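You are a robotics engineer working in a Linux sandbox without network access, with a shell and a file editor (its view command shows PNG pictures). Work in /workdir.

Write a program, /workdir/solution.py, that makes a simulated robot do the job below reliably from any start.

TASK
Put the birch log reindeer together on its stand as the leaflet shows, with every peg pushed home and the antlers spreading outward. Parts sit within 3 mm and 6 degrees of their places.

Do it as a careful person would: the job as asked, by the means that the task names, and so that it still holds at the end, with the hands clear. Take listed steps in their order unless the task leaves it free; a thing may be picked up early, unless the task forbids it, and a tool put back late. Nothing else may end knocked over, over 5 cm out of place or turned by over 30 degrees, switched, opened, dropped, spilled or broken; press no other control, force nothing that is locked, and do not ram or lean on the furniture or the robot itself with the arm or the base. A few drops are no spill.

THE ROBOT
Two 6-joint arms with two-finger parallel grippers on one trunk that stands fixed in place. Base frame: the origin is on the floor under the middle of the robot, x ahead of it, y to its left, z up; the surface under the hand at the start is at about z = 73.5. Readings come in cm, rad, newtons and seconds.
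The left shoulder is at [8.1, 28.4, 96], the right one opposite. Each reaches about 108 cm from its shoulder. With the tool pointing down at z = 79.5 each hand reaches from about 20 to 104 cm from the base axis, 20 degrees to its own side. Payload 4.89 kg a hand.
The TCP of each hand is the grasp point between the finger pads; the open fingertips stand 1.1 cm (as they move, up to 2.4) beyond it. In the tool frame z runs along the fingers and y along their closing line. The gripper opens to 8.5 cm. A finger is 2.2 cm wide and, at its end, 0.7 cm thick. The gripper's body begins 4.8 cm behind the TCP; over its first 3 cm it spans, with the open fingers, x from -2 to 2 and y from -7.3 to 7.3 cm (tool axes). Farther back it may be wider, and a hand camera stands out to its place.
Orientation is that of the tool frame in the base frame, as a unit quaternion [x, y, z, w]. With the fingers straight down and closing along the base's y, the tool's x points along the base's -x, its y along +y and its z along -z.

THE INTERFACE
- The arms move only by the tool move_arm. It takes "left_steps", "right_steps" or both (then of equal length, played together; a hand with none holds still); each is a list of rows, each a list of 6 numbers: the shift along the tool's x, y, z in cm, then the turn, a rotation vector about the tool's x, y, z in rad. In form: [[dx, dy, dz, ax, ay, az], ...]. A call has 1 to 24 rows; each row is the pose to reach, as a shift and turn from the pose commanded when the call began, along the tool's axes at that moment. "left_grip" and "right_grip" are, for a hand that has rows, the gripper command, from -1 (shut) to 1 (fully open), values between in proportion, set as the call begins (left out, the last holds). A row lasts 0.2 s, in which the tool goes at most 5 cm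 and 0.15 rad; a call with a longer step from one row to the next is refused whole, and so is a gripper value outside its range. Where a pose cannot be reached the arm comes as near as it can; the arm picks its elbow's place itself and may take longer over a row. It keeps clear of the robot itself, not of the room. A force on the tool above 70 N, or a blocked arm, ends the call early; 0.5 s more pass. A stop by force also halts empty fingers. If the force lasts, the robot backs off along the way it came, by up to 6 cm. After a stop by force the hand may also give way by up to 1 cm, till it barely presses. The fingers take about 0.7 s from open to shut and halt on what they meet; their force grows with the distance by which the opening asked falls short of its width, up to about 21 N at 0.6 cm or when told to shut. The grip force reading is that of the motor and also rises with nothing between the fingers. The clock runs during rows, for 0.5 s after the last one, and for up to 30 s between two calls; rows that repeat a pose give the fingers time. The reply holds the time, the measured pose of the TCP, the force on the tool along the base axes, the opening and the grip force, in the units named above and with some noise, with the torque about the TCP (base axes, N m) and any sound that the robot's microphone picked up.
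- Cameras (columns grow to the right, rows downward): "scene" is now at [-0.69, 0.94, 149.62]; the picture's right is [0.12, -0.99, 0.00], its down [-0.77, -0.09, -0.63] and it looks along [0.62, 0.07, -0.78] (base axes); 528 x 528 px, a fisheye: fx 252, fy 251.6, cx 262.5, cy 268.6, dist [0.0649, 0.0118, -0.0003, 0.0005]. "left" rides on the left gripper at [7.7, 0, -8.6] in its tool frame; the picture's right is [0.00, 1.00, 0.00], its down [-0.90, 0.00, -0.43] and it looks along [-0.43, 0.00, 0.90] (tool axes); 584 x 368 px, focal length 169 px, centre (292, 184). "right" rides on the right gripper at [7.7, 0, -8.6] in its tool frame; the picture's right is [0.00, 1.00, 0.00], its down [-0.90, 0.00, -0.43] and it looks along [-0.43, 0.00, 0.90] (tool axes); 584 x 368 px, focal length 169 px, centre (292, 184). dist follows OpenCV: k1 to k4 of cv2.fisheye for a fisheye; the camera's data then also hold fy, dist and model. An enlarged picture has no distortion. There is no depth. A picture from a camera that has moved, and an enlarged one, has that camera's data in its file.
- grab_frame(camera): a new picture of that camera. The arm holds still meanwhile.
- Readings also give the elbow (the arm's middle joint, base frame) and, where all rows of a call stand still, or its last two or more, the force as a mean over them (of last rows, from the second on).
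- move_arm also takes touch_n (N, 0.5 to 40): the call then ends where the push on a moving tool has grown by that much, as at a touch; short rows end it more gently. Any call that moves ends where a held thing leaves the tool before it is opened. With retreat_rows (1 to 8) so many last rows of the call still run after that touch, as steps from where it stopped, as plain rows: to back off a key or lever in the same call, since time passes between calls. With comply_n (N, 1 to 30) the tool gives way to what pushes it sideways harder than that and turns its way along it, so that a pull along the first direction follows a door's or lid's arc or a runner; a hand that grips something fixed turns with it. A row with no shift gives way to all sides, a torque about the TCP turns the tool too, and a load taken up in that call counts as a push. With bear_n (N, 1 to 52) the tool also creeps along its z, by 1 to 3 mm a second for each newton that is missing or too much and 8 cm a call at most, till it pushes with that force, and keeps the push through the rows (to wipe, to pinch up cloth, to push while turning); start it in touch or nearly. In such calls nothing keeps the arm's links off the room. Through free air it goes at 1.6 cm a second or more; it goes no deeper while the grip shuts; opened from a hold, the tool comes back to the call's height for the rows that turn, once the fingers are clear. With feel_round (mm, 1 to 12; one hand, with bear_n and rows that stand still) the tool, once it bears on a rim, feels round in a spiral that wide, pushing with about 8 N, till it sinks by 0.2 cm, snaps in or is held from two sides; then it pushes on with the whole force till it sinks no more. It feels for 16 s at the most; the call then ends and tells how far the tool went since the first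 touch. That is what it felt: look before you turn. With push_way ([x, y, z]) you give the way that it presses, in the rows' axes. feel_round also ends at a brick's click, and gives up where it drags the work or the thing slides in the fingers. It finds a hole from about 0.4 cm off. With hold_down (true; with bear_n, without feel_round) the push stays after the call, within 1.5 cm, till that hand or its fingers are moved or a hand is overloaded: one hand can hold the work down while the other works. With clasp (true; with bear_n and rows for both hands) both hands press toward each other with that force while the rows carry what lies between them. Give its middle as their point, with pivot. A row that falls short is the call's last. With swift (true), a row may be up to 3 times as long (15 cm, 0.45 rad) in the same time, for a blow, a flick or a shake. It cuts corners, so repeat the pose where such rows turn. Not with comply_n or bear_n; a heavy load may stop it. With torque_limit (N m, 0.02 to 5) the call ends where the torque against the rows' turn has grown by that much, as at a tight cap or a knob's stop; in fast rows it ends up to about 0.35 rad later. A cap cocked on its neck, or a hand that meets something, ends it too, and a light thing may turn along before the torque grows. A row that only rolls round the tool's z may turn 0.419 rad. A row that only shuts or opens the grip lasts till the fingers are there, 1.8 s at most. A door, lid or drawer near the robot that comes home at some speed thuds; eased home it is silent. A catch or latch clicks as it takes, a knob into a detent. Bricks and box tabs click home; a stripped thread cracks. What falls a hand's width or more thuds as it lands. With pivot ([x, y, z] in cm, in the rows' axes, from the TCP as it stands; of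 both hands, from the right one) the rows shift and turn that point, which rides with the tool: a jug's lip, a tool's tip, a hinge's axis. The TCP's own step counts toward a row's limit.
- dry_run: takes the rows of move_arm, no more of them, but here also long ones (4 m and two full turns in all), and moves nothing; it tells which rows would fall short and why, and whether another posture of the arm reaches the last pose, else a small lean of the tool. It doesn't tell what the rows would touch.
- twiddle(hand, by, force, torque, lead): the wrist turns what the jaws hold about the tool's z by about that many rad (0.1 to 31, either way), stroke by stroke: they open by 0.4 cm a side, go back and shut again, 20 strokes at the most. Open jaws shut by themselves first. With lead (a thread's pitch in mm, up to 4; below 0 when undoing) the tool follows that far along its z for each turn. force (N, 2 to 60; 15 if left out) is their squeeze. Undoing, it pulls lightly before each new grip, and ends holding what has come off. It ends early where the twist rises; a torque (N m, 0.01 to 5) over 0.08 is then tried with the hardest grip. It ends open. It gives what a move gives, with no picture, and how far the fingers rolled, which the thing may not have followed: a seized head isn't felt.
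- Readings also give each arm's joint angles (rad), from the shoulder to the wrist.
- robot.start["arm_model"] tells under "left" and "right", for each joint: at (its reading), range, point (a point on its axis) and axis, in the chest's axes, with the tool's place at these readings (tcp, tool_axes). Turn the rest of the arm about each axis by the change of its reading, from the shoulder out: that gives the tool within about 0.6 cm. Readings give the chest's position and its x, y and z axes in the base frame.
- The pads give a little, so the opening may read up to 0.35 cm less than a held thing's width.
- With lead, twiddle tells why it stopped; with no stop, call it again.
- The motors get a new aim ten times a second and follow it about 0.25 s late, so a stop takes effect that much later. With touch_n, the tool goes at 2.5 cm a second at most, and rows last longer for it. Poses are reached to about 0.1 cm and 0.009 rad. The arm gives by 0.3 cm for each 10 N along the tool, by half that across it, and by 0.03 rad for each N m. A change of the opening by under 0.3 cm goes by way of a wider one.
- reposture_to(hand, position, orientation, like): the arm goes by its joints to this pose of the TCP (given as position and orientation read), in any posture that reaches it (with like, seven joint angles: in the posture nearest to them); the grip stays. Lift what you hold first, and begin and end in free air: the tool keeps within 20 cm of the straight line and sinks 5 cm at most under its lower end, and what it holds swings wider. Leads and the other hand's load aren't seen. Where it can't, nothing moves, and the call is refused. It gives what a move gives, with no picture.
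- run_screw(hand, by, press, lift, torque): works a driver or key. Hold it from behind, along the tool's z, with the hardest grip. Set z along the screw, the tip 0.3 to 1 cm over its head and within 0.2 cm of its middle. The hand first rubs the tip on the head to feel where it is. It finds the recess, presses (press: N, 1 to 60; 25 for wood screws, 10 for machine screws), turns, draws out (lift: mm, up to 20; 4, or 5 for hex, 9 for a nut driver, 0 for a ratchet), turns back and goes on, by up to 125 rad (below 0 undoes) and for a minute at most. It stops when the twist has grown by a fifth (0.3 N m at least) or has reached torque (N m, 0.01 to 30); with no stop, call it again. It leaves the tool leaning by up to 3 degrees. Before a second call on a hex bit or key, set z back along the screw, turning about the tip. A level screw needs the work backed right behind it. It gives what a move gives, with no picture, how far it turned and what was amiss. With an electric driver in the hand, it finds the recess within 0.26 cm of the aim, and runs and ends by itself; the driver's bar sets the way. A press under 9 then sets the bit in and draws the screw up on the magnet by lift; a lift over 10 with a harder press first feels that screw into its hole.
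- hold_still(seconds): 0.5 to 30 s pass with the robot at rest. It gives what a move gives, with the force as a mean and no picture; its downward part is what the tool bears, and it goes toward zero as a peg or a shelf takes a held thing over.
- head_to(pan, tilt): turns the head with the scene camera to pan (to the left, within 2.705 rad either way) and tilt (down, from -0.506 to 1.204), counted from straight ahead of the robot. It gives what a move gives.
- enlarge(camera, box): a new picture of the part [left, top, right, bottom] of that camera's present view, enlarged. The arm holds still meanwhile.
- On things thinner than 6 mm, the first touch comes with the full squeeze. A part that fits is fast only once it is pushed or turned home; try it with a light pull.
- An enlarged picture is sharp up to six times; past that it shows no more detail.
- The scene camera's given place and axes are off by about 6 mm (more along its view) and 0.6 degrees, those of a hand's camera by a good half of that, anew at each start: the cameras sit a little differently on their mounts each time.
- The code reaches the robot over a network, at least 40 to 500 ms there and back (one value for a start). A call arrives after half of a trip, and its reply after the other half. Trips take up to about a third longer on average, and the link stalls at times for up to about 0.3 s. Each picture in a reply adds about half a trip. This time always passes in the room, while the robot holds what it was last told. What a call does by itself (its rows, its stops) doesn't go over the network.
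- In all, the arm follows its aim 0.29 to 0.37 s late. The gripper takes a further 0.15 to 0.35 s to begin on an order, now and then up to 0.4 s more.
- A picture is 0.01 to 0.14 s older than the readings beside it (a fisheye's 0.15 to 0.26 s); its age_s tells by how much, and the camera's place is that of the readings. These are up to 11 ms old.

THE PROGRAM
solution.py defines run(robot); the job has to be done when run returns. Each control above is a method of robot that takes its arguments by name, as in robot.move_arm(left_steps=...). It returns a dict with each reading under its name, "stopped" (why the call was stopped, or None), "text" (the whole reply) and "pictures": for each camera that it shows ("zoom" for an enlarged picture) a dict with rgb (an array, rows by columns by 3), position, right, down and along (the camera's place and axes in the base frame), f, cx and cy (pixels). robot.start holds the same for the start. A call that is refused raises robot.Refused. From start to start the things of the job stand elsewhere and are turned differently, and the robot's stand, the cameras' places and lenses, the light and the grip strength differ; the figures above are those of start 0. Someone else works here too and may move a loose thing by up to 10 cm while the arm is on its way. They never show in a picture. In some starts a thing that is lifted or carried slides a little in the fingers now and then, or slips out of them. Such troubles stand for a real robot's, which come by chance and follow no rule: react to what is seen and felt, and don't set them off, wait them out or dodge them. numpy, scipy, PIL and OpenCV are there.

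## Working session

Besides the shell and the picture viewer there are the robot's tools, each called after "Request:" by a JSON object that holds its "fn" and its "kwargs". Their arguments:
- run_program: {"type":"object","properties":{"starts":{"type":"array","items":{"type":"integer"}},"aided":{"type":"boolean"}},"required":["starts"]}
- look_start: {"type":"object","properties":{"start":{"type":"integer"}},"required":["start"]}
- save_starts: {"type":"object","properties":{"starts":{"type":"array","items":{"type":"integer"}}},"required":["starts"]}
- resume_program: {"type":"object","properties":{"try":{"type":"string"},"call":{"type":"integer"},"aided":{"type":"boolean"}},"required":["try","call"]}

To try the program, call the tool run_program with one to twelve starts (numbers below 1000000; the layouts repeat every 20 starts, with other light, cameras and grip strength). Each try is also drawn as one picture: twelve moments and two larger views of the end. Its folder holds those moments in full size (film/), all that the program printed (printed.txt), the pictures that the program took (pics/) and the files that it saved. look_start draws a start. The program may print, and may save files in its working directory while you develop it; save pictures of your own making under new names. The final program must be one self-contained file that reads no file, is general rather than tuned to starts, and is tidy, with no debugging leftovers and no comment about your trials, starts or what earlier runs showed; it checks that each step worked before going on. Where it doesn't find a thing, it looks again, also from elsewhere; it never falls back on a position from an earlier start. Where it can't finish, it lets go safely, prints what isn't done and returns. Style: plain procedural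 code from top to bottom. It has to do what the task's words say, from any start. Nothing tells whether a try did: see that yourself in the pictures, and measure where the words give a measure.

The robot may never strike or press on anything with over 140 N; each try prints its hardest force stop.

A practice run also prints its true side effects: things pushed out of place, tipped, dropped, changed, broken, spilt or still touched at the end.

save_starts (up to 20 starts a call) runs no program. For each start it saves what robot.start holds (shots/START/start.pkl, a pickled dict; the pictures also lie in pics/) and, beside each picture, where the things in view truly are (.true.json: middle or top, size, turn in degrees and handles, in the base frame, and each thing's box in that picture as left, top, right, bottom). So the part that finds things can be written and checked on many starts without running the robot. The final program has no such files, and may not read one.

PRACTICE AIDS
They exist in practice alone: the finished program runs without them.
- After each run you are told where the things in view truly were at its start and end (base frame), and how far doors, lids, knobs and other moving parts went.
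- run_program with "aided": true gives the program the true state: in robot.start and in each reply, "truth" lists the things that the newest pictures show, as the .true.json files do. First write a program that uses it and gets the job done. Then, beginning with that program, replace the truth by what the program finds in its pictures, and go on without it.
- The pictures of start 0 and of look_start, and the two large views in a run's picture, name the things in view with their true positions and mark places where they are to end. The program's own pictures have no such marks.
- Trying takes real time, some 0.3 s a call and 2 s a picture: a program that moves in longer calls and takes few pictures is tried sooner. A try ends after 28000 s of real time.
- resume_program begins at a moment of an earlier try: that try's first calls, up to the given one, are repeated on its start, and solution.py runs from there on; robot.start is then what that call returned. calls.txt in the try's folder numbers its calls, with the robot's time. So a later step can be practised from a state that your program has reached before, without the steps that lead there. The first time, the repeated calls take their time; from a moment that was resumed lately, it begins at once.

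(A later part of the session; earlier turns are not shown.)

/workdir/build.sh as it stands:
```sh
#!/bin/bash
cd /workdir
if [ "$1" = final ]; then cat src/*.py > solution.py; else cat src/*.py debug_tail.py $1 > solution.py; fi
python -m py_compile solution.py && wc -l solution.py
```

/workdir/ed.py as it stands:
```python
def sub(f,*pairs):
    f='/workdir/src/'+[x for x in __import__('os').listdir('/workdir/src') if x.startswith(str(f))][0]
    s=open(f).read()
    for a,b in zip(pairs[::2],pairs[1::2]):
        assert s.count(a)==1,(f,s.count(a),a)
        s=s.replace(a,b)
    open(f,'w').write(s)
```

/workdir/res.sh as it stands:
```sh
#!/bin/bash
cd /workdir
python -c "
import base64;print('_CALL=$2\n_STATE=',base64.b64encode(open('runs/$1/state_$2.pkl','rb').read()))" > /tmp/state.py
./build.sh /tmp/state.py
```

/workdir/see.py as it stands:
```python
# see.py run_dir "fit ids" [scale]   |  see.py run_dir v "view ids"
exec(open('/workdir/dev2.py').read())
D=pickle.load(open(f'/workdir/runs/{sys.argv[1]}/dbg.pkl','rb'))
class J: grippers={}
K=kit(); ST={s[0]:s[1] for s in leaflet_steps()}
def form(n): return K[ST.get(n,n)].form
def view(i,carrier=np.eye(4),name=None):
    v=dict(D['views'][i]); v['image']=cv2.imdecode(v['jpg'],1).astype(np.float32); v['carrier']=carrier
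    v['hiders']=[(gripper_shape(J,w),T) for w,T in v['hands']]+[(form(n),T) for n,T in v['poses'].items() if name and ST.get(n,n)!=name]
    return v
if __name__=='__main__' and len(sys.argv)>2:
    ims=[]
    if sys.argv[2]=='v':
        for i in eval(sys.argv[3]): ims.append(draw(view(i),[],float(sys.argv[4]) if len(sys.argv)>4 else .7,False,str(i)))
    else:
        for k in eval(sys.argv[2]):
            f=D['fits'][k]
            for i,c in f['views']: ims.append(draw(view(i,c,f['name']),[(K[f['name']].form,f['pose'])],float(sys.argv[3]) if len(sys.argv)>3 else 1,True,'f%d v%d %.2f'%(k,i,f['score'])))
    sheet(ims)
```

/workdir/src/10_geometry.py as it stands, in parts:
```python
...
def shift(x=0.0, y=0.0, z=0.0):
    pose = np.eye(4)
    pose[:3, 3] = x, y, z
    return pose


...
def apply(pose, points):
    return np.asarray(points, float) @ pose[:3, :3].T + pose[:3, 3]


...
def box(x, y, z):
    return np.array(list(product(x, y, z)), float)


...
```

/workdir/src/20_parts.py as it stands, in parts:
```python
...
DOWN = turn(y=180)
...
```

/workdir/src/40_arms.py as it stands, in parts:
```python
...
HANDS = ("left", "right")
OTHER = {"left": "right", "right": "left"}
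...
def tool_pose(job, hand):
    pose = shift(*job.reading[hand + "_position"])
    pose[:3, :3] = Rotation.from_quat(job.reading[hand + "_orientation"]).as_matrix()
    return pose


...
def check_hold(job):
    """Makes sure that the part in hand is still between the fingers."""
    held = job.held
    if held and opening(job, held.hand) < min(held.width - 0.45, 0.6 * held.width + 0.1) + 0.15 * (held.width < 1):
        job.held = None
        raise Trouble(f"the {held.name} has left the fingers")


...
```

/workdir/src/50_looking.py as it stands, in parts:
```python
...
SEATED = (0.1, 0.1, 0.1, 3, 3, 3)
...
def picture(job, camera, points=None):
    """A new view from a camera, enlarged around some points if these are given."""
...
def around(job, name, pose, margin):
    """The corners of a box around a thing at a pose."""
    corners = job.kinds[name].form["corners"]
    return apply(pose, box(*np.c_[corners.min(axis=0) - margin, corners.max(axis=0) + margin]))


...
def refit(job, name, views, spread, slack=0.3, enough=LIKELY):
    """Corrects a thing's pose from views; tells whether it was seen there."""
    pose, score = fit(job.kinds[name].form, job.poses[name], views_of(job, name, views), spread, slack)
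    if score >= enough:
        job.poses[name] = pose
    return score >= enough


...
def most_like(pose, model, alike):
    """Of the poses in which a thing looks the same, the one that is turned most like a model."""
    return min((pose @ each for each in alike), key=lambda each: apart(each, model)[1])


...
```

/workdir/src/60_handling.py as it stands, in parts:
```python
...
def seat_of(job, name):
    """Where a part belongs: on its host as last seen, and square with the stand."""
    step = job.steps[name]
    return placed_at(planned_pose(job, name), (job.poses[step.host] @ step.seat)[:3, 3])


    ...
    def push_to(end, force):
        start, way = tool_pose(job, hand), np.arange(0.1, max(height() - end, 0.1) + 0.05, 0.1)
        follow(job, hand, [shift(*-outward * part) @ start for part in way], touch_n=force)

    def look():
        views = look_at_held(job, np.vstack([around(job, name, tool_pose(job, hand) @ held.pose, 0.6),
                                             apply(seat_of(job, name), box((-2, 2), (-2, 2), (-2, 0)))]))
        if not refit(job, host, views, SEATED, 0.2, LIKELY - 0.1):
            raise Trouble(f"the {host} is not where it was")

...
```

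```bash
cd /workdir && ./lg 019_start5 'mount first' all | grep -v "'touch_n': 3}" | sed 's/STOP stopped.*/STOP/' | head -130
```

```text
 535.3 3 #337 mount first antler
 535.3 3 #337 pick first antler
 535.3 3 #337 close_in_on first antler
 535.3 3 #337 park left
 539.9 7 #339 move left 15 {} [45.99 45.01 109.05 0.23 0. -0.23] F [0.5, -0.2, 0.0] w 6.96 
 539.9 7 #339 look_down_on right
 544.0 11 #341 move right 13 {} [42.82 -25.45 89.55 0.11 -0.23 0.23] F [-0.1, 1.1, 0.9] w 7.84 
 545.3 14 #343 fit0 antler [0] 0.89 [40.52 -25.51 75.8 0.07 2.46 0.11] d [-0.07 0.01 -0. 0.07 2.46 0.16]
 548.1 16 #344 move right 1 {'right_grip': -0.3411764705882352} [42.83 -25.43 89.56 0.11 -0.23 0.23] F [0.9, -0.7, 0.2] w 2.83 
 550.2 18 #346 move right 4 {} [41.95 -25.52 84.88 0.11 2.75 0.] F [0.9, 0.0, 0.6] w 2.83 
 551.5 21 #348 fit1 antler [1] 0.86 [40.52 -25.5 75.8 0.07 2.46 0.09] d [0. 0.01 -0. -0. 0. -0.02]
 551.5 21 #348 fit2 antler [0, 1] 0.87 [40.51 -25.51 75.74 0.04 3.54 0.05] d [-0.01 0. -0.06 -0.03 1.08 -0.06]
 555.8 24 #349 move right 8 {'touch_n': 5} [41.88 -25.55 79.56 0.11 3.32 0.] F [-0.3, 1.2, 0.3] w 2.83 
 557.1 27 #351 fit3 antler [2] 0.84 [40.51 -25.52 75.74 0.04 3.54 -0.04] d [0. -0.01 -0. 0. 0. -0.09]
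 557.1 28 #351 fit4 antler [0, 2] 0.87 [40.52 -25.51 75.71 0.19 3.6 0.24] d [0.01 -0. -0.03 0.16 0.06 0.18]
 559.9 31 #352 move right 1 {'right_grip': -1.0} [41.89 -25.55 79.58 0.11 3.21 0.] F [0.0, -0.3, 0.2] w 0.58 
 562.2 37 #353 move right 7 {'touch_n': 10} [41.9 -25.55 81.81 0.11 3.32 0.] F [0.0, -1.0, 0.0] w 0.58 
 563.9 41 #354 move right 3 {'touch_n': 10} [41.92 -25.54 83.86 0.11 3.21 0.] F [0.8, -0.5, -0.6] w 0.58 
 563.9 41 #354 push_home
 569.3 53 #356 move right 19 {} [49.21 8.19 99.23 0. -0.11 -0.11] F [-0.2, 1.2, -1.0] w 0.58 
 569.3 53 #356 watch left
 573.6 61 #358 move left 11 {} [64.49 19.8 100.21 -0.24 -0.12 -59.75] F [-0.1, 0.0, -0.6] w 6.96 
 574.9 67 #361 fit5 antler [3, 4] 0.78 [48.11 8.18 95.33 -0.08 -0.74 -0.12] d [0.01 -0. -0.18 -0. -0.58 0.]
 574.9 68 #361 fit6 head [3, 4] 0.79 [47.46 9.76 88.94 -0.33 -0.22 -89.76] d [-0.02 -0.01 0.01 -0.22 -0.16 0.2]
 584.6 88 #364 move right 15 {'touch_n': 6.0} [49.27 8.1 96.16 0.34 0.46 0.46] F [0.3, -0.8, 1.4] w 0.58 STOP
 586.0 98 #367 fit7 antler [5, 6] 0.78 [48.14 8.13 92.26 0.38 -0.28 0.37] d [-0.01 -0. 0.02 -0. -0.13 0.]
 586.0 99 #367 fit8 head [5, 6] 0.80 [47.49 9.76 88.95 0. 0.18 -89.62] d [0.03 -0. 0.01 0.46 0.04 0.14]
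 586.0 99 #367 let_go
 589.6 107 #368 move right 1 {'right_grip': -0.48235294117647054} [49.27 8.11 96.15 0.34 0.46 0.46] F [-0.1, -0.7, -0.1] w 2.2 
 593.0 110 #369 move right 9 {'touch_n': 5} [49.33 8.1 101.55 0.34 0.46 0.46] F [1.1, -0.1, 0.6] w 2.2 
 594.3 116 #372 fit9 antler [7, 8] 0.81 [48.18 8.18 92.29 0.79 4.06 0.26] d [0.05 0.05 0.03 0.42 4.31 -0.18]
 594.3 116 #372 sits first antler True [0.06 0.03 0.04 0.54 4.43 0.21] plan [0.09 0.06 0.04 0.54 4.43 0.21]
 594.3 116 #372 mount second antler
 594.3 116 #372 pick second antler
 594.3 116 #372 close_in_on second antler
 594.3 116 #372 park left
 599.5 120 #374 move left 11 {} [46.09 45.08 108.97 -0.34 0.11 -0.23] F [0.9, 0.0, -0.1] w 6.96 
 599.5 120 #374 look_down_on right
 604.8 125 #376 move right 19 {} [40.19 -20.43 89.68 -0.11 0.11 0.34] F [0.4, 1.1, -0.5] w 2.2 
 606.2 128 #378 fit10 antler [9] 0.84 [40.5 -20.51 75.8 3.36 0.08 -179.93] d [-0.09 0.02 0. 0.05 -2.14 0.08]
 608.4 130 #379 move right 1 {'right_grip': -0.3411764705882352} [40.18 -20.43 89.58 -0.11 0. 0.34] F [0.0, 0.0, 0.7] w 2.79 
 610.4 132 #381 move right 4 {} [39.11 -20.54 84.87 -0.11 -2.06 -0.11] F [-0.3, 0.2, -0.3] w 2.79 
 611.7 135 #383 fit11 antler [10] 0.86 [40.46 -20.51 75.8 -3.36 -0.08 179.9] d [-0.04 -0. -0. -0. -0. -0.1]
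 611.7 135 #383 fit12 antler [9, 10] 0.84 [40.55 -20.51 75.76 -4.08 -0.05 179.94] d [0.04 -0. -0.04 -0.02 -0.46 -0.05]
 615.9 138 #384 move right 8 {'touch_n': 5} [39.24 -20.58 79.77 -0.11 -2.52 -0.11] F [0.5, -0.5, -0.2] w 2.79 
 617.3 141 #386 fit13 antler [11] 0.90 [40.55 -20.53 75.76 -4.08 -0.05 179.85] d [0. -0.02 -0. 0. -0. -0.09]
 617.3 142 #386 fit14 antler [9, 11] 0.85 [40.56 -20.5 75.75 4.15 0.27 -179.9] d [0.02 0.01 -0.01 0.14 -0.05 0.07]
 620.0 146 #387 move right 1 {'right_grip': -1.0} [39.23 -20.59 79.78 0.34 -2.52 0.34] F [-0.7, 0.2, -0.2] w 0.59 
 622.3 151 #388 move right 7 {'touch_n': 10} [39.24 -20.59 81.96 0.34 -2.52 0.34] F [0.4, 0.1, 0.6] w 0.59 
 624.0 155 #389 move right 3 {'touch_n': 10} [39.19 -20.58 84.02 0.34 -2.52 0.34] F [0.6, -0.9, -0.7] w 0.59 
 624.0 155 #389 push_home
 629.9 169 #391 move right 19 {} [45.81 8.19 99.19 0.23 -0.69 -0.34] F [0.2, -0.5, 0.3] w 0.59 
 629.9 169 #391 watch left
 633.7 177 #393 move left 8 {} [60.14 27.09 105.12 0.35 0. -39.77] F [-0.3, -0.3, -0.7] w 6.96 
 635.1 184 #396 fit15 antler [12, 13] 0.73 [47.07 8.19 95.19 -2.3 -0.19 179.67] d [-0.11 -0. -0.02 -0. -0.68 -0.]
 635.1 184 #396 fit16 head [12, 13] 0.80 [47.47 9.77 88.94 -0.28 -0.16 -89.67] d [-0.02 0.01 -0.01 -0.39 -0.03 -0.06]
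 643.7 203 #398 move right 15 {'touch_n': 6.0} [45.68 8.15 96.34 0.11 0.46 0.23] F [0.4, -0.3, 1.7] w 0.59 STOP
 645.1 213 #401 fit17 antler [14, 15] 0.80 [46.85 8.16 92.23 -0.18 0.14 -179.85] d [0.01 -0. 0.07 -0. 0.47 -0.]
 645.1 214 #401 fit18 head [14, 15] 0.78 [47.49 9.79 88.94 -0.08 -0.06 -89.77] d [0.02 0.01 0. 0.19 -0.07 -0.1]
 645.1 214 #401 let_go
 648.9 221 #402 move right 1 {'right_grip': -0.48235294117647054} [45.68 8.08 96.32 0.11 0.46 0.23] F [0.6, -0.2, -0.5] w 2.23 
 652.2 224 #403 move right 9 {'touch_n': 5} [45.76 8.12 101.8 0.11 0.46 0.23] F [-0.3, -0.2, 0.6] w 2.23 
 653.5 229 #406 fit19 antler [16, 17] 0.70 [46.84 8.12 92.26 -6.44 -2.82 179.73] d [-0. -0.04 0.04 1.69 -4.35 -0.37]
 653.5 229 #406 sits second antler True [0.04 0.06 0.02 -1.54 3.73 -0.18] plan [0.02 -0.01 0.03 -1.54 3.73 -0.18]
 653.5 229 #406 mount nose
 653.5 229 #406 pick nose
 653.5 229 #406 close_in_on nose
 653.5 229 #406 park right
 660.5 235 #408 move right 19 {} [45.94 -34.99 109.01 0.11 -0.23 0.23] F [-0.1, 0.5, 0.1] w 2.23 
 660.5 235 #408 look_down_on left
 663.8 239 #410 move left 10 {} [41.4 36.01 87.75 0.23 -0.23 -39.73] F [0.5, -0.3, 0.6] w 6.96 
 665.2 241 #412 fit20 nose [18] 0.89 [40.56 36.1 76.78 -68.87 -69.03 -69.43] d [-0.08 0.05 0. 0.44 -0.03 0.15]
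 669.3 246 #413 move left 1 {'left_grip': -0.07294117647058818} [41.41 36.11 87.75 0.23 -0.12 -39.73] F [-0.4, -0.8, 0.1] w 4.0 
 672.0 250 #415 move left 7 {} [40.56 37.3 83.39 -0.13 0.25 -89.84] F [-0.4, -0.6, 0.7] w 4.0 
 673.4 252 #417 fit21 nose [19] 0.79 [40.55 36.13 76.78 -68.79 -69.08 -69.35] d [-0.01 0.02 0. 0. 0. 0.12]
 673.4 253 #417 fit22 nose [18, 19] 0.83 [40.56 36.12 76.81 -67.61 -68.6 -69.19] d [-0. 0.02 0.03 0.98 0.13 0.83]
 677.5 256 #418 move left 8 {'touch_n': 5} [40.53 37.36 78.39 1.14 1.4 -89.51] F [0.0, 0.4, -0.8] w 4.0 
 678.8 259 #420 fit23 nose [20] 0.84 [40.55 36.21 76.81 -67.61 -68.6 -69.19] d [-0.01 0.08 0. 0. -0. -0.]
 678.8 259 #420 fit24 nose [18, 20] 0.76 [40.58 36.12 76.75 -68.08 -69.4 -68.25] d [0.02 -0. -0.06 -0.98 0.18 0.47]
 681.2 261 #421 move left 1 {'left_grip': -1.0} [40.52 37.36 78.39 1.02 1.4 -89.02] F [-0.1, 0.7, -0.7] w 1.76 
 683.9 264 #422 move left 9 {'touch_n': 10} [40.55 40.18 78.4 1.02 1.4 -89.02] F [0.0, 0.2, -1.3] w 1.76 
 685.7 266 #423 move left 3 {'touch_n': 10} [40.54 40.18 80.38 1.14 1.4 -89.02] F [0.4, 0.0, -0.9] w 1.76 
 685.7 266 #423 push_home
 689.8 271 #425 move left 13 {} [47.39 17.53 91.93 0.76 -0.13 -90.16] F [-1.6, -0.3, -0.8] w 1.76 
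 689.8 271 #425 watch right
 694.6 277 #427 move right 13 {} [38.77 -1.92 95.32 -0.23 0.12 -20.39] F [0.9, 0.5, 0.2] w 2.23 
 695.9 283 #430 fit25 nose [21, 22] 0.80 [47.39 16.29 90.32 -72.89 -72.72 -68.45] d [0.01 -0. 0.03 -0.14 -4.89 0.78]
 695.9 284 #430 fit26 head [21, 22] 0.77 [47.45 9.77 88.96 -0.14 -0.36 -90.39] d [-0.05 -0.02 0.02 -0.22 -0.15 -0.62]
 699.0 286 #431 move left 1 {} [47.46 16.87 92.13 3.94 3.94 -88.88] F [0.1, 0.1, -0.2] w 1.76 
 700.3 291 #434 fit27 nose [23, 24] 0.75 [47.5 15.7 90.44 -69.56 -70.29 -69.21] d [-0.03 0.01 0. -0.15 -0.89 0.14]
 700.3 291 #434 fit28 head [23, 24] 0.83 [47.47 9.79 88.95 -0.1 -0.27 -89.87] d [0.02 0.02 -0.02 0.08 0.03 0.52]
 709.7 302 #439 move left 6 {'touch_n': 2.0} [47.39 15.15 92.18 5.21 4.95 -88.92] F [-0.1, 0.8, 0.2] w 1.76 
 711.0 309 #442 fit29 nose [25, 26] 0.78 [47.42 14.05 90.44 -67.18 -68.38 -70.59] d [0.03 -0.01 0.01 -0.18 1.38 -0.25]
 711.0 310 #442 fit30 head [25, 26] 0.75 [47.51 9.65 88.93 1.86 2.12 -88.97] d [0.04 -0.14 -0.01 2.78 0.28 0.88]
 715.0 316 #443 move left 5 {} [47.41 16.54 92.08 5.21 4.95 -88.76] F [0.0, -0.2, -0.6] w 1.76 
 716.3 320 #446 fit31 nose [27, 28] 0.72 [47.44 15.43 90.37 -68.11 -69.37 -70.29] d [-0.01 0.01 -0.03 -0.23 -1.23 0.15]
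 716.3 321 #446 fit32 head [27, 28] 0.82 [47.46 9.72 88.95 -0.02 -0.28 -89.65] d [-0.05 0.07 0.02 -2.73 -0.34 -0.67]
 723.2 329 #449 move left 7 {'touch_n': 2.0} [47.42 15.02 92.1 4.32 5.09 -89.42] F [-0.4, 1.2, -0.3] w 1.76 
 724.5 337 #452 fit33 nose [29, 30] 0.74 [47.42 13.91 90.37 -67.34 -67.96 -70.85] d [0.01 -0. 0.03 -0.15 1.95 -0.29]
 724.5 337 #452 fit34 head [29, 30] 0.78 [47.45 9.45 88.98 -0.26 -0.14 -89.25] d [-0.02 -0.27 0.03 -0.07 0.24 0.4]
 728.5 342 #453 move left 5 {} [47.44 16.36 92.11 4.45 4.96 -89.42] F [-0.2, 0.9, 0.5] w 1.76 
 729.8 347 #456 fit35 nose [31, 32] 0.77 [47.43 15.22 90.38 -68.62 -69.23 -70.24] d [-0.01 -0. -0.01 -0.08 -1.7 0.12]
 729.8 347 #456 fit36 head [31, 32] 0.80 [47.41 9.68 88.97 -0.15 -0.35 -90.32] d [-0.03 0.23 -0.01 -0.06 -0.21 -1.07]
 736.5 356 #459 move left 6 {'touch_n': 2.0} [47.44 15.04 92.13 3.82 5.09 -89.43] F [-0.3, 0.0, -0.3] w 1.76 
 737.8 361 #462 fit37 nose [33, 34] 0.73 [47.43 13.94 90.39 -65.6 -65.81 -71.47] d [0.03 0. 0.03 0.08 4.63 -0.34]
 737.8 362 #462 fit38 head [33, 34] 0.81 [47.45 9.7 88.96 -0.02 -0.23 -90.34] d [0.03 0.02 -0.01 0.16 -0.01 -0.02]
 741.7 365 #463 move left 6 {'touch_n': 2.0} [47.47 14.47 92.13 3.69 5.08 -89.35] F [0.9, 0.7, -0.3] w 1.76 
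 743.0 370 #466 fit39 nose [35, 36] 0.77 [47.46 13.42 90.44 -65.31 -65.77 -71.68] d [0.06 -0. -0.04 -0.16 0.24 -0.04]
 743.0 370 #466 fit40 head [35, 36] 0.75 [47.45 9.71 88.94 0.08 -0.03 -90.36] d [0.01 0.01 -0.01 0.19 0.06 -0.02]
 747.1 375 #467 move left 7 {'touch_n': 2.0} [47.49 13.75 92.21 3.82 5.09 -89.43] F [-0.1, 0.6, -0.3] w 1.76 
 748.4 383 #470 fit41 nose [37, 38] 0.85 [47.47 12.86 90.76 -64.86 -65.25 -71.97] d [0.18 -0. -0.23 0.02 0.64 0.02]
 748.4 383 #470 fit42 head [37, 38] 0.76 [47.47 9.62 88.96 1.43 1.19 -90.18] d [0.01 -0.09 0.02 1.64 -0.08 0.17]
 752.8 394 #471 move left 8 {} [47.45 16.24 92.16 3.82 5.09 -89.43] F [0.2, 0.5, -0.4] w 1.76 
 754.1 401 #474 fit43 nose [39, 40] 0.52 [47.43 15.46 90.7 -58.86 -59.22 -75.38] d [0.11 -0. 0.01 -0.07 8.05 -0.09]
 754.1 410 #474 fit44 nose [39, 40] 0.75 [47.44 15.1 90.45 -69.2 -69.23 -69.98] d [0.38 0.01 0.49 -0.24 8.51 0.54]
 754.1 410 #474 fit45 head [39, 40] 0.81 [47.46 9.76 88.96 -0.22 -0.4 -90.46] d [-0.01 0.14 -0. -2.06 0.04 -0.27]
 768.9 429 #476 move left 6 {'touch_n': 2.0} [47.5 15.16 92.18 3.68 5.08 -88.87] F [0.1, -0.7, 0.0] w 1.76 
 770.2 438 #479 fit46 nose [41, 42] 0.77 [47.5 14.04 90.46 -67.62 -68.76 -69.83] d [0.01 -0.01 0.03 0.06 1.23 -0.45]
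 770.2 438 #479 fit47 head [41, 42] 0.78 [47.44 9.76 88.95 0.43 0.73 -90.47] d [-0.01 -0.01 -0. 1.13 0.3 -0.02]
 774.7 448 #480 move left 7 {'touch_n': 2.0} [47.49 14.42 92.12 3.68 5.08 -88.87] F [-1.0, 0.1, -0.1] w 1.76 
 776.0 457 #483 fit48 nose [43, 44] 0.78 [47.48 13.38 90.5 -68.36 -69.39 -69.75] d [0.09 -0. -0.1 -0.2 -0.84 0.27]
 776.0 457 #483 fit49 head [43, 44] 0.74 [47.46 9.77 88.94 -0.08 -0.04 -90.35] d [0.02 0.01 -0.01 -0.81 -0.16 0.12]
 780.2 465 #484 move left 6 {'touch_n': 2.0} [47.49 13.89 92.13 3.68 4.95 -88.87] F [0.5, 0.3, -0.5] w 1.76 
 781.5 479 #487 fit50 nose [45, 46] 0.83 [47.47 12.98 90.76 -68.11 -69.03 -69.88] d [0.17 -0.01 -0.23 0.08 0.39 -0.02]
 781.5 480 #487 fit51 head [45, 46] 0.81 [47.48 9.68 88.96 0.26 0.17 -89.34] d [0.02 -0.09 0.02 0.35 -0.09 1.02]
 786.1 494 #488 move left 8 {} [47.49 16.39 92.13 3.68 4.95 -88.87] F [-0.6, -1.4, -0.3] w 1.76 
 787.5 499 #491 fit52 nose [47, 48] 0.62 [47.48 15.39 90.51 -64.12 -65.3 -72.11] d [-0.11 0.01 0.22 -0.08 5.17 -0.29]
 787.5 499 #491 fit53 head [47, 48] 0.83 [47.49 9.72 88.95 -0.19 -0.17 -89.96] d [0.01 0.03 -0.02 -0.5 0.07 -0.63]
 790.4 501 #492 move left 1 {} [47.5 16.73 91.91 -0.76 0.64 -89.59] F [-0.6, 1.0, -1.7] w 1.76 
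 791.7 506 #495 fit54 nose [49, 50] 0.80 [47.49 15.48 90.35 -73.54 -73.61 -66.98] d [-0.15 0.01 0.08 0.18 -6.16 0.38]
```

```bash
cd /workdir && python see.py 019_start5 "[27,33,39,41]" 0.8
```

```text
(no output)
```

View /workdir/pics/a.png

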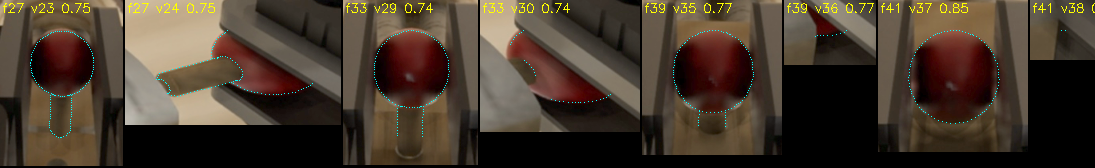

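```bash
cd /workdir && python see.py 019_start5 "[23,25,41,50]" 2.0
```

```text
(no output)
```

View /workdir/pics/a.png

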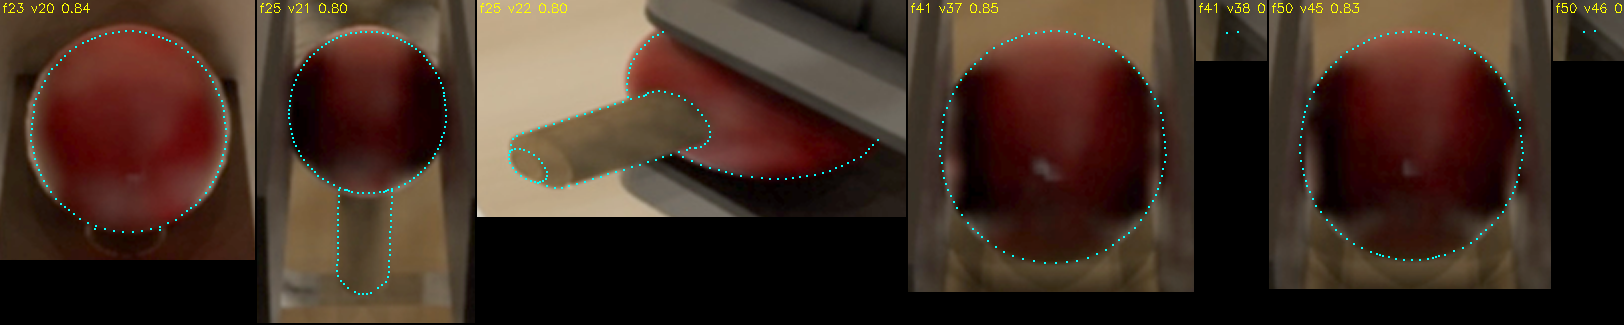

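```bash
cd /workdir && python - <<'E'
from ed import sub
sub(20,'(0.86 * np.cos(a), 0.87 + 0.86 * np.sin(a))','(0.885 * np.cos(a), 0.88 + 0.885 * np.sin(a))',
'spin @ shift(z=1.3) @ DOWN, 1.74','spin @ shift(z=1.3) @ DOWN, 1.8')
sub(60,
'''def look_at_held(job, points):
    """Measures how the part sits in the fingers with both hand cameras; gives their views."""
    held = job.held
    form = job.kinds[held.name].form
    views = [picture(job, hand, points) for hand in (held.hand, OTHER[held.hand])]
    check_hold(job)
''','''def measure_held(job, views):
    """Measures how the part sits in the fingers, from views of its own hand's camera and the other's."""
    held = job.held
    form = job.kinds[held.name].form
''',
'''    held.pose = pose
    return views
''','''    held.pose = pose
''',
'''    def look():
        views = look_at_held(job, np.vstack([around(job, name, tool_pose(job, hand) @ held.pose, 0.6),
                                             apply(seat_of(job, name), box((-2, 2), (-2, 2), (-2, 0)))]))
''','''    def look(may_have_slid=True):
        points = np.vstack([around(job, name, tool_pose(job, hand) @ held.pose, 0.6),
                            apply(seat_of(job, name), box((-2, 2), (-2, 2), (-2, 0)))])
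        views = [picture(job, camera, points) for camera in (hand, OTHER[hand])]
        check_hold(job)
        if may_have_slid:
            measure_held(job, views)
''',
'    for _ in range(6):\n        for _ in range(4):','    for _ in range(10):\n        for _ in range(4):',
'''            for stage in (peg - 0.4, 0.5, -0.1):
                push_to(stage, 2.0)
                look()
''','''            for stage in (peg - 0.45, 0.5, -0.15):
                push_to(stage, 2.0)
                look(may_have_slid=stage > 0.5)
''',
'''    job.poses[name] = most_like(job.poses[name], seat_of(job, name), job.kinds[name].alike)
    views = [picture(job, camera, around(job, name, job.poses[name], 0.8)) for camera in HANDS]
    if not refit(job, name, views, SEATED, 0.2):
''','''    views = [picture(job, camera, around(job, name, job.poses[name], 1.5)) for camera in HANDS]
    if job.steps[name].host != "stand":
        refit(job, job.steps[name].host, views, SEATED, 0.2)
    job.poses[name] = seat = seat_of(job, name)
    play = 0.1 if name == "body" else 0.01
    if not refit(job, name, views, np.r_[play + 0.2 * np.abs(seat[:3, 2]), 3, 3, 3], 0.25):
''')
E
./res.sh 019_start5 406
```

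```text
1520 solution.py
```

Request:
{"fn": "resume_program", "kwargs": {"try": "019_start5", "call": 406, "aided": true}}

```text
start 5: the program ran to its end; ended at 735 s after 51 calls; force stops 0; side effects: none; picture: runs/020_start5/film.png
truly, at the start (base frame, cm): birch leg middle [54.5, -12.5, 79.0], turned -90.0 degrees; birch leg middle [54.5, -17.5, 79.0], turned -90.0 degrees; birch leg middle [54.5, -22.5, 79.0], turned -90.0 degrees; birch leg middle [54.5, -27.5, 79.0], turned -90.0 degrees; birch log body middle [52.0, 24.9, 77.4], turned -14.0 degrees; reindeer neck middle [43.9, -8.3, 76.6], turned 91.0 degrees; birch log head middle [35.8, -6.2, 76.0], turned 28.0 degrees; antler middle [38.4, -20.5, 78.3], turned 90.0 degrees; antler middle [42.7, -25.5, 78.3], turned -90.0 degrees; reindeer nose middle [40.6, 36.2, 76.7], turned 90.0 degrees; leaflet middle [72.9, 5.0, 87.7], turned -90.0 degrees; oval log stand middle [47.6, 5.0, 75.4], turned -90.0 degrees; reindeer project board middle [54.3, 5.0, 75.6], turned -90.0 degrees; big lime striped ribbon spool middle [84.8, -54.0, 76.8], turned -90.0 degrees
truly, at the end (base frame, cm): birch leg middle [48.7, 9.0, 79.4], turned -91.0 degrees; birch leg middle [48.7, 1.0, 79.4], turned -92.0 degrees; birch leg middle [46.4, 9.0, 79.4], turned -90.0 degrees; birch leg middle [46.4, 1.0, 79.4], turned -91.0 degrees; birch log body middle [47.5, 4.6, 85.4], turned -90.0 degrees; reindeer neck middle [47.5, 9.2, 87.8], turned 91.0 degrees; birch log head middle [47.4, 9.7, 90.6], turned -88.0 degrees; antler middle [44.7, 8.0, 94.8], turned 92.0 degrees; antler middle [50.4, 8.2, 94.8], turned -88.0 degrees; reindeer nose middle [47.3, 12.9, 90.3], turned 20.0 degrees
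The reindeer is complete.
```

```bash
cd /workdir && ./lg 020_start5 'push_home' all | grep -v "'touch_n': 3}" | sed 's/STOP stopped.*/STOP/' | head -80
```

```text
 685.6 210 #423 push_home
 689.7 215 #425 move left 13 {} [47.47 17.51 91.74 0.13 0.13 -90.08] F [-1.0, 0.7, 0.3] w 1.76 
 689.7 215 #425 watch right
 694.3 221 #427 move right 13 {} [38.74 -1.88 95.05 -0.12 -0.12 -19.81] F [0.3, -0.2, -0.1] w 2.22 
 695.8 227 #430 fit5 nose [3, 4] 0.79 [47.44 16.17 90.21 -72.4 -71.08 -69.71] d [-0.04 -0.02 -0.03 -0.61 -3.06 1.65]
 695.8 227 #430 fit6 head [3, 4] 0.78 [47.49 9.79 88.97 -0.19 -0.36 -89.71] d [-0. 0.01 0.03 -0.25 -0.12 0.06]
 698.6 230 #431 move left 1 {} [47.45 16.87 92.16 2.66 2.66 -88.35] F [0.6, -0.1, 0.5] w 1.76 
 700.0 235 #434 fit7 nose [5, 6] 0.82 [47.48 15.64 90.55 -68.51 -69.79 -70.67] d [0.01 0. -0. -0.67 0.1 0.12]
 700.0 235 #434 fit8 head [5, 6] 0.83 [47.48 9.79 88.97 -0.08 -0.3 -89.91] d [-0.01 -0.01 0. 0.1 -0.03 -0.2]
 705.9 240 #436 move left 7 {'touch_n': 2.0} [47.45 15.14 92.02 1.9 3.55 -87.94] F [0.4, 0.1, -0.5] w 1.76 
 707.2 245 #439 fit9 nose [7, 8] 0.78 [47.45 13.95 90.51 -72.02 -72.71 -67.77] d [0.05 -0. -0.09 -0.15 -4.6 0.35]
 707.2 245 #439 fit10 head [7, 8] 0.83 [47.46 9.77 88.99 -0.2 -0.57 -90.15] d [-0.02 -0.02 0.02 -0.25 -0.1 -0.24]
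 711.0 249 #440 move left 6 {'touch_n': 2.0} [47.45 14.51 92. 1.9 3.55 -87.94] F [0.1, -0.2, 0.0] w 1.76 
 712.3 254 #443 fit11 head [9, 10] 0.76 [47.46 9.77 88.99 -0.29 -0.55 -90.33] d [-0. 0. -0. -0.04 0.08 -0.19]
 716.1 259 #444 move left 6 {'touch_n': 2.0} [47.47 13.88 92.04 1.9 3.55 -87.94] F [0.0, 0.3, 0.2] w 1.76 
 717.5 267 #447 fit12 head [11, 12] 0.79 [47.48 9.61 88.98 0.09 -0.08 -89.78] d [0.03 -0.16 -0.01 0.53 0.06 0.56]
 717.5 267 #447 let_go
 720.7 275 #448 move left 1 {'left_grip': -0.43529411764705883} [47.47 13.89 92.04 1.9 3.55 -87.94] F [-0.2, 0.9, 1.0] w 2.44 
 724.1 284 #449 move left 9 {'touch_n': 5} [47.59 13.59 97.53 1.9 3.55 -87.94] F [-0.5, -0.4, -0.1] w 2.44 
 725.4 288 #452 fit13 head [13, 14] 0.80 [47.47 9.72 88.96 0.04 -0.11 -87.74] d [-0.01 0.1 -0.02 -0.05 0.01 2.04]
 725.4 289 #452 fit14 nose [13, 14] 0.82 [47.34 12.81 90.41 -72.33 -73.53 -66.27] d [-0. -0.01 -0. -5.37 0.23 0.78]
 725.4 289 #452 sits nose True [-0. -0. -0.01 0.81 -5.36 0.24] plan [-0.01 -0.14 -0.02 0.81 -5.36 0.24]
 725.4 289 #452 park left
 731.2 293 #454 move left 12 {} [46.09 45. 108.98 -0.34 0. -0.11] F [0.4, 0.2, 0.8] w 2.44 
 731.2 293 #454 park right
 735.3 297 #456 move right 13 {} [46. -35.06 109.07 -0.11 -0.11 -0.11] F [1.2, 0.5, 0.3] w 2.22 
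 735.3 297 #456 end
```

View /workdir/runs/020_start5/film.png

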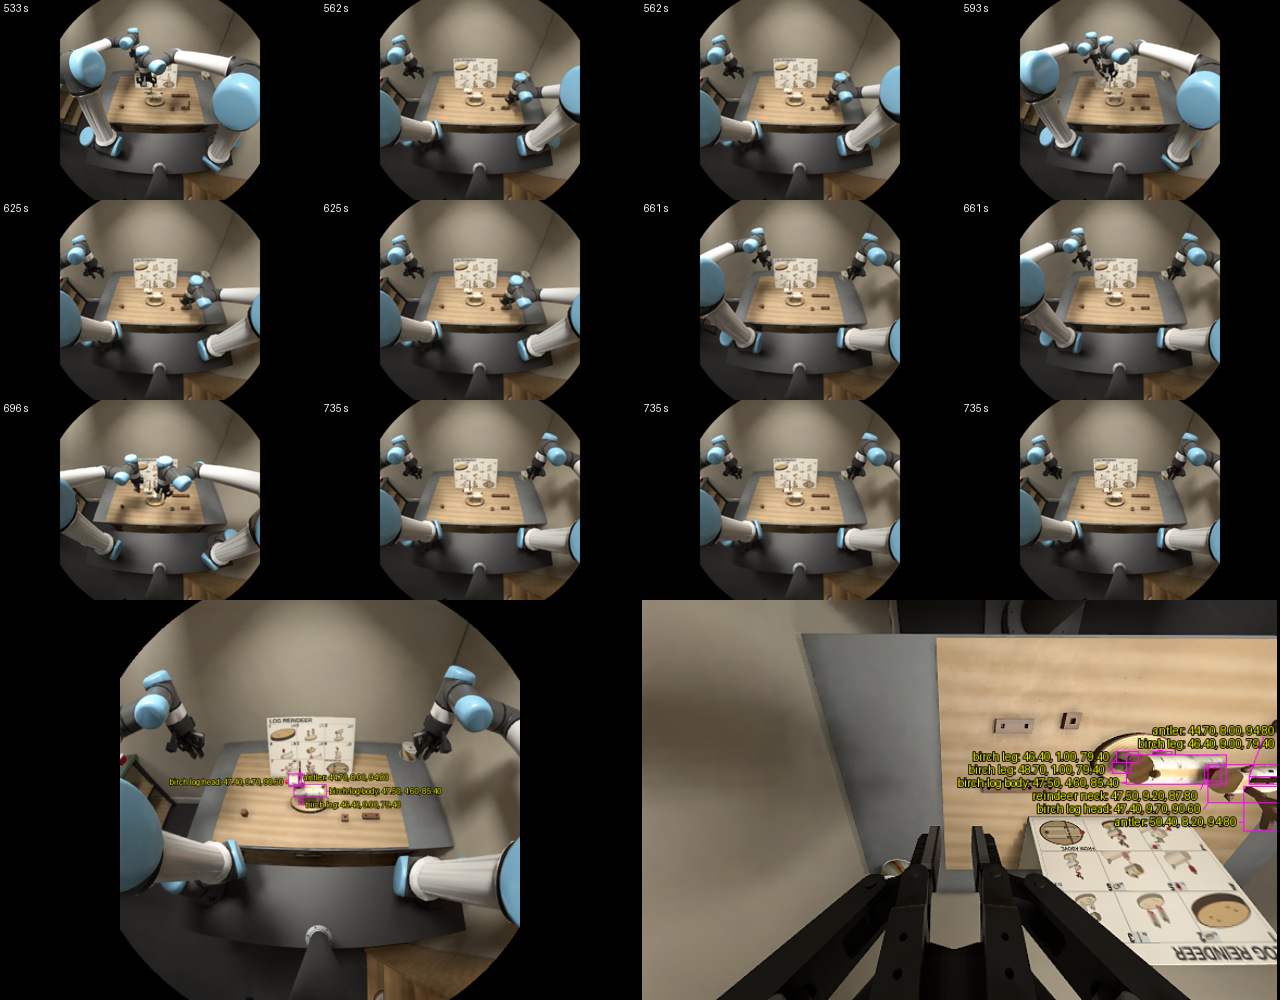

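```bash
cd /workdir && python - <<'E'
from ed import sub
sub(60,'''    play = 0.1 if name == "body" else 0.01
    if not refit(job, name, views, np.r_[play + 0.2 * np.abs(seat[:3, 2]), 3, 3, 3], 0.25):
''','''    play, sway = {"body": (0.1, 3), "nose": (0.02, 0)}.get(name, (0.01, 3))
    if not refit(job, name, views, np.r_[play + 0.2 * np.abs(seat[:3, 2]), sway, sway, sway], 0.25):
''')
E
./build.sh
```

```text
1518 solution.py
```

Request:
{"fn": "run_program", "kwargs": {"starts": [0,1,2,3,4,6], "aided": true}}

```text
start 0: the program ran to its end; ended at 658 s after 454 calls; force stops 0; side effects: none; picture: runs/021_start0/film.png
truly, at the start (base frame, cm): birch leg middle [49.6, -7.5, 79.0], turned -90.0 degrees; birch leg middle [49.6, -12.5, 79.0], turned -90.0 degrees; birch leg middle [49.6, -17.5, 79.0], turned -90.0 degrees; birch leg middle [49.6, -22.5, 79.0], turned -90.0 degrees; birch log body middle [55.6, 41.9, 77.4], turned 66.0 degrees; reindeer neck middle [30.6, -27.6, 76.6], turned 95.0 degrees; birch log head middle [46.3, 27.2, 76.0], turned 121.0 degrees; antler middle [33.4, -15.5, 78.3], turned 90.0 degrees; antler middle [37.7, -20.5, 78.3], turned -90.0 degrees; reindeer nose middle [35.5, 41.2, 76.7], turned 90.0 degrees; leaflet middle [67.9, 10.0, 87.7], turned -90.0 degrees; oval log stand middle [42.5, 10.0, 75.4], turned -90.0 degrees; reindeer project board middle [49.3, 10.0, 75.6], turned -90.0 degrees
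truly, at the end (base frame, cm): birch leg middle [43.7, 14.0, 79.4], turned -89.0 degrees; birch leg middle [43.7, 6.0, 79.4], turned -91.0 degrees; birch leg middle [41.4, 14.0, 79.4], turned -89.0 degrees; birch leg middle [41.4, 6.0, 79.4], turned -89.0 degrees; birch log body middle [42.6, 9.6, 85.4], turned -90.0 degrees; reindeer neck middle [42.6, 14.2, 87.8], turned 90.0 degrees; birch log head middle [42.6, 14.7, 90.6], turned -90.0 degrees; antler middle [39.7, 13.1, 94.8], turned 90.0 degrees; antler middle [45.4, 13.1, 94.8], turned -90.0 degrees; reindeer nose middle [42.6, 17.9, 90.3], turned 161.0 degrees
The reindeer is complete.

start 1: the program ran to its end; ended at 833 s after 501 calls; force stops 0; side effects: none; picture: runs/021_start1/film.png
truly, at the start (base frame, cm): birch leg middle [49.5, -17.5, 79.0], turned -90.0 degrees; birch leg middle [49.5, -22.5, 79.0], turned -90.0 degrees; birch leg middle [49.5, -27.5, 79.0], turned -90.0 degrees; birch leg middle [49.5, -32.5, 79.0], turned -90.0 degrees; birch log body middle [46.2, 32.3, 77.4], turned -156.0 degrees; reindeer neck middle [28.4, -29.2, 76.6], turned 141.0 degrees; birch log head middle [51.8, 16.6, 76.0], turned -16.0 degrees; antler middle [33.4, -25.5, 78.3], turned 90.0 degrees; antler middle [37.7, -30.5, 78.3], turned -90.0 degrees; leaflet middle [67.9, 0.0, 87.7], turned -90.0 degrees; reindeer project board middle [49.3, 0.0, 75.6], turned -90.0 degrees; oval log stand middle [42.5, 0.0, 75.4], turned -90.0 degrees
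truly, at the end (base frame, cm): birch leg middle [43.7, 3.9, 79.4], turned -101.0 degrees; birch leg middle [43.7, -4.0, 79.4], turned -90.0 degrees; birch leg middle [41.4, 4.0, 79.4], turned -82.0 degrees; birch leg middle [41.4, -4.0, 79.4], turned -92.0 degrees; birch log body middle [42.5, -0.5, 85.4], turned -90.0 degrees; reindeer neck middle [42.5, 4.2, 87.8], turned -180.0 degrees; birch log head middle [42.6, 4.7, 90.6], turned -93.0 degrees; antler middle [39.6, 3.3, 94.8], turned 87.0 degrees; antler middle [45.3, 2.9, 94.8], turned -93.0 degrees; reindeer nose middle [42.7, 7.9, 90.3], turned 15.0 degrees
The reindeer is complete.

start 2: the program ran to its end; ended at 496 s after 350 calls; force stops 0; side effects: none; picture: runs/021_start2/film.png
truly, at the start (base frame, cm): birch leg middle [54.6, -22.5, 79.0], turned -90.0 degrees; birch leg middle [54.6, -27.5, 79.0], turned -90.0 degrees; birch leg middle [54.6, -32.5, 79.0], turned -90.0 degrees; birch leg middle [54.6, -37.5, 79.0], turned -90.0 degrees; birch log body middle [40.6, 37.0, 77.4], turned 52.0 degrees; reindeer neck middle [44.8, -23.8, 76.6], turned -21.0 degrees; birch log head middle [34.4, -8.9, 76.0], turned -5.0 degrees; antler middle [38.4, -30.5, 78.3], turned 90.0 degrees; antler middle [42.7, -35.5, 78.3], turned -90.0 degrees; reindeer nose middle [40.5, 26.2, 76.7], turned 90.0 degrees; leaflet middle [72.9, -5.0, 87.7], turned -90.0 degrees; reindeer project board middle [54.3, -5.0, 75.6], turned -90.0 degrees; oval log stand middle [47.5, -5.0, 75.4], turned -90.0 degrees
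truly, at the end (base frame, cm): birch leg middle [54.6, -22.5, 79.0], turned -90.0 degrees; birch leg middle [54.6, -27.5, 79.0], turned -90.0 degrees; birch leg middle [54.6, -32.5, 79.0], turned -90.0 degrees; birch leg middle [54.6, -37.5, 79.0], turned -90.0 degrees; birch log body middle [40.6, 37.0, 77.4], turned 52.0 degrees; reindeer neck middle [44.8, -23.8, 76.6], turned -21.0 degrees; birch log head middle [34.4, -8.9, 76.0], turned -5.0 degrees; antler middle [38.4, -30.5, 78.3], turned 90.0 degrees; antler middle [42.7, -35.5, 78.3], turned -90.0 degrees; reindeer nose middle [40.5, 26.2, 76.7], turned 90.0 degrees; leaflet middle [72.9, -5.0, 87.7], turned -90.0 degrees; reindeer project board middle [54.3, -5.0, 75.6], turned -90.0 degrees; oval log stand middle [47.5, -5.0, 75.4], turned -90.0 degrees
Trying again: the leg 1 is nowhere to be seen.
Trying again: the leg 1 is nowhere to be seen.
Trying again: the leg 1 is nowhere to be seen.
Trying again: the leg 1 is nowhere to be seen.
Stopping: the leg 1 could not be put in.
Not done: leg 1, leg 2, leg 3, leg 4, body, neck, head, first antler, second antler, nose.

start 3: the program ran to its end; ended at 45 s after 33 calls; force stops 0; side effects: none; picture: runs/021_start3/film.png
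truly, at the start (base frame, cm): birch leg middle [54.6, -22.5, 79.0], turned -90.0 degrees; birch leg middle [54.6, -27.5, 79.0], turned -90.0 degrees; birch leg middle [54.6, -32.5, 79.0], turned -90.0 degrees; birch leg middle [54.6, -37.5, 79.0], turned -90.0 degrees; birch log body middle [31.9, 29.4, 77.4], turned 106.0 degrees; reindeer neck middle [60.5, -42.8, 76.6], turned -151.0 degrees; birch log head middle [29.7, 15.6, 76.0], turned 153.0 degrees; antler middle [38.4, -30.5, 78.3], turned 90.0 degrees; antler middle [42.7, -35.5, 78.3], turned -90.0 degrees; reindeer nose middle [40.5, 26.2, 76.7], turned 90.0 degrees; leaflet middle [72.9, -5.0, 87.7], turned -90.0 degrees; reindeer project board middle [54.3, -5.0, 75.6], turned -90.0 degrees; oval log stand middle [47.5, -5.0, 75.4], turned -90.0 degrees; big lime striped ribbon spool middle [84.8, -64.0, 76.8], turned -90.0 degrees
truly, at the end (base frame, cm): birch leg middle [54.6, -22.5, 79.0], turned -90.0 degrees; birch leg middle [54.6, -27.5, 79.0], turned -90.0 degrees; birch leg middle [54.6, -32.5, 79.0], turned -90.0 degrees; birch leg middle [54.6, -37.5, 79.0], turned -90.0 degrees; birch log body middle [31.9, 29.4, 77.4], turned 106.0 degrees; reindeer neck middle [60.5, -42.8, 76.6], turned -151.0 degrees; birch log head middle [29.7, 15.6, 76.0], turned 153.0 degrees; antler middle [38.4, -30.5, 78.3], turned 90.0 degrees; antler middle [42.7, -35.5, 78.3], turned -90.0 degrees; reindeer nose middle [40.5, 26.2, 76.7], turned 90.0 degrees; oval log stand middle [47.5, -5.0, 75.4], turned -90.0 degrees; reindeer project board middle [54.3, -5.0, 75.6], turned -90.0 degrees; leaflet middle [72.9, -5.0, 87.7], turned -90.0 degrees
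Stopping: the left camera has not seen the stand's holes often enough.
Not done: leg 1, leg 2, leg 3, leg 4, body, neck, head, first antler, second antler, nose.

start 4: the program ran to its end; ended at 71 s after 59 calls; force stops 0; side effects: none; picture: runs/021_start4/film.png
truly, at the start (base frame, cm): birch leg middle [49.5, -12.5, 79.0], turned -90.0 degrees; birch leg middle [49.5, -17.5, 79.0], turned -90.0 degrees; birch leg middle [49.5, -22.5, 79.0], turned -90.0 degrees; birch leg middle [49.5, -27.5, 79.0], turned -90.0 degrees; birch log body middle [46.2, 40.4, 77.4], turned -91.0 degrees; reindeer neck middle [59.0, -29.6, 76.6], turned 179.0 degrees; birch log head middle [27.5, 17.9, 76.0], turned -164.0 degrees; antler middle [33.4, -20.5, 78.3], turned 90.0 degrees; antler middle [37.7, -25.5, 78.3], turned -90.0 degrees; leaflet middle [67.9, 5.0, 87.7], turned -90.0 degrees; reindeer project board middle [49.3, 5.0, 75.6], turned -90.0 degrees; oval log stand middle [42.6, 5.0, 75.4], turned -90.0 degrees
truly, at the end (base frame, cm): birch leg middle [49.5, -12.5, 79.0], turned -90.0 degrees; birch leg middle [49.5, -17.5, 79.0], turned -90.0 degrees; birch leg middle [49.5, -22.5, 79.0], turned -90.0 degrees; birch log body middle [46.2, 40.4, 77.4], turned -91.0 degrees; birch log head middle [27.5, 17.9, 76.0], turned -164.0 degrees; antler middle [33.4, -20.5, 78.3], turned 90.0 degrees; antler middle [37.7, -25.5, 78.3], turned -90.0 degrees; oval log stand middle [42.6, 5.0, 75.4], turned -90.0 degrees; reindeer project board middle [49.3, 5.0, 75.6], turned -90.0 degrees; leaflet middle [67.9, 5.0, 87.7], turned -90.0 degrees
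Stopping: the right camera has not seen the stand's holes often enough.
Not done: leg 1, leg 2, leg 3, leg 4, body, neck, head, first antler, second antler, nose.

start 6: the program ran to its end; ended at 73 s after 59 calls; force stops 0; side effects: none; picture: runs/021_start6/film.png
truly, at the start (base frame, cm): birch leg middle [49.6, -12.5, 79.0], turned -90.0 degrees; birch leg middle [49.6, -17.5, 79.0], turned -90.0 degrees; birch leg middle [49.6, -22.5, 79.0], turned -90.0 degrees; birch leg middle [49.6, -27.5, 79.0], turned -90.0 degrees; birch log body middle [53.1, 34.6, 77.4], turned 121.0 degrees; reindeer neck middle [31.0, 17.9, 76.6], turned 127.0 degrees; birch log head middle [28.3, -3.9, 76.0], turned 166.0 degrees; antler middle [33.4, -20.5, 78.3], turned 90.0 degrees; antler middle [37.7, -25.5, 78.3], turned -90.0 degrees; leaflet middle [67.9, 5.0, 87.7], turned -90.0 degrees; big lime striped ribbon spool middle [79.8, -54.0, 76.8], turned -90.0 degrees; reindeer project board middle [49.3, 5.0, 75.6], turned -90.0 degrees; oval log stand middle [42.5, 5.0, 75.4], turned -90.0 degrees
truly, at the end (base frame, cm): birch leg middle [49.6, -12.5, 79.0], turned -90.0 degrees; birch leg middle [49.6, -17.5, 79.0], turned -90.0 degrees; birch leg middle [49.6, -22.5, 79.0], turned -90.0 degrees; birch leg middle [49.6, -27.5, 79.0], turned -90.0 degrees; birch log body middle [53.1, 34.6, 77.4], turned 121.0 degrees; reindeer neck middle [31.0, 17.9, 76.6], turned 127.0 degrees; birch log head middle [28.3, -3.9, 76.0], turned 166.0 degrees; antler middle [33.4, -20.5, 78.3], turned 90.0 degrees; antler middle [37.7, -25.5, 78.3], turned -90.0 degrees; oval log stand middle [42.5, 5.0, 75.4], turned -90.0 degrees; reindeer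 project board middle [49.3, 5.0, 75.6], turned -90.0 degrees; leaflet middle [67.9, 5.0, 87.7], turned -90.0 degrees
Stopping: the right camera has not seen the stand's holes often enough.
Not done: leg 1, leg 2, leg 3, leg 4, body, neck, head, first antler, second antler, nose.
```

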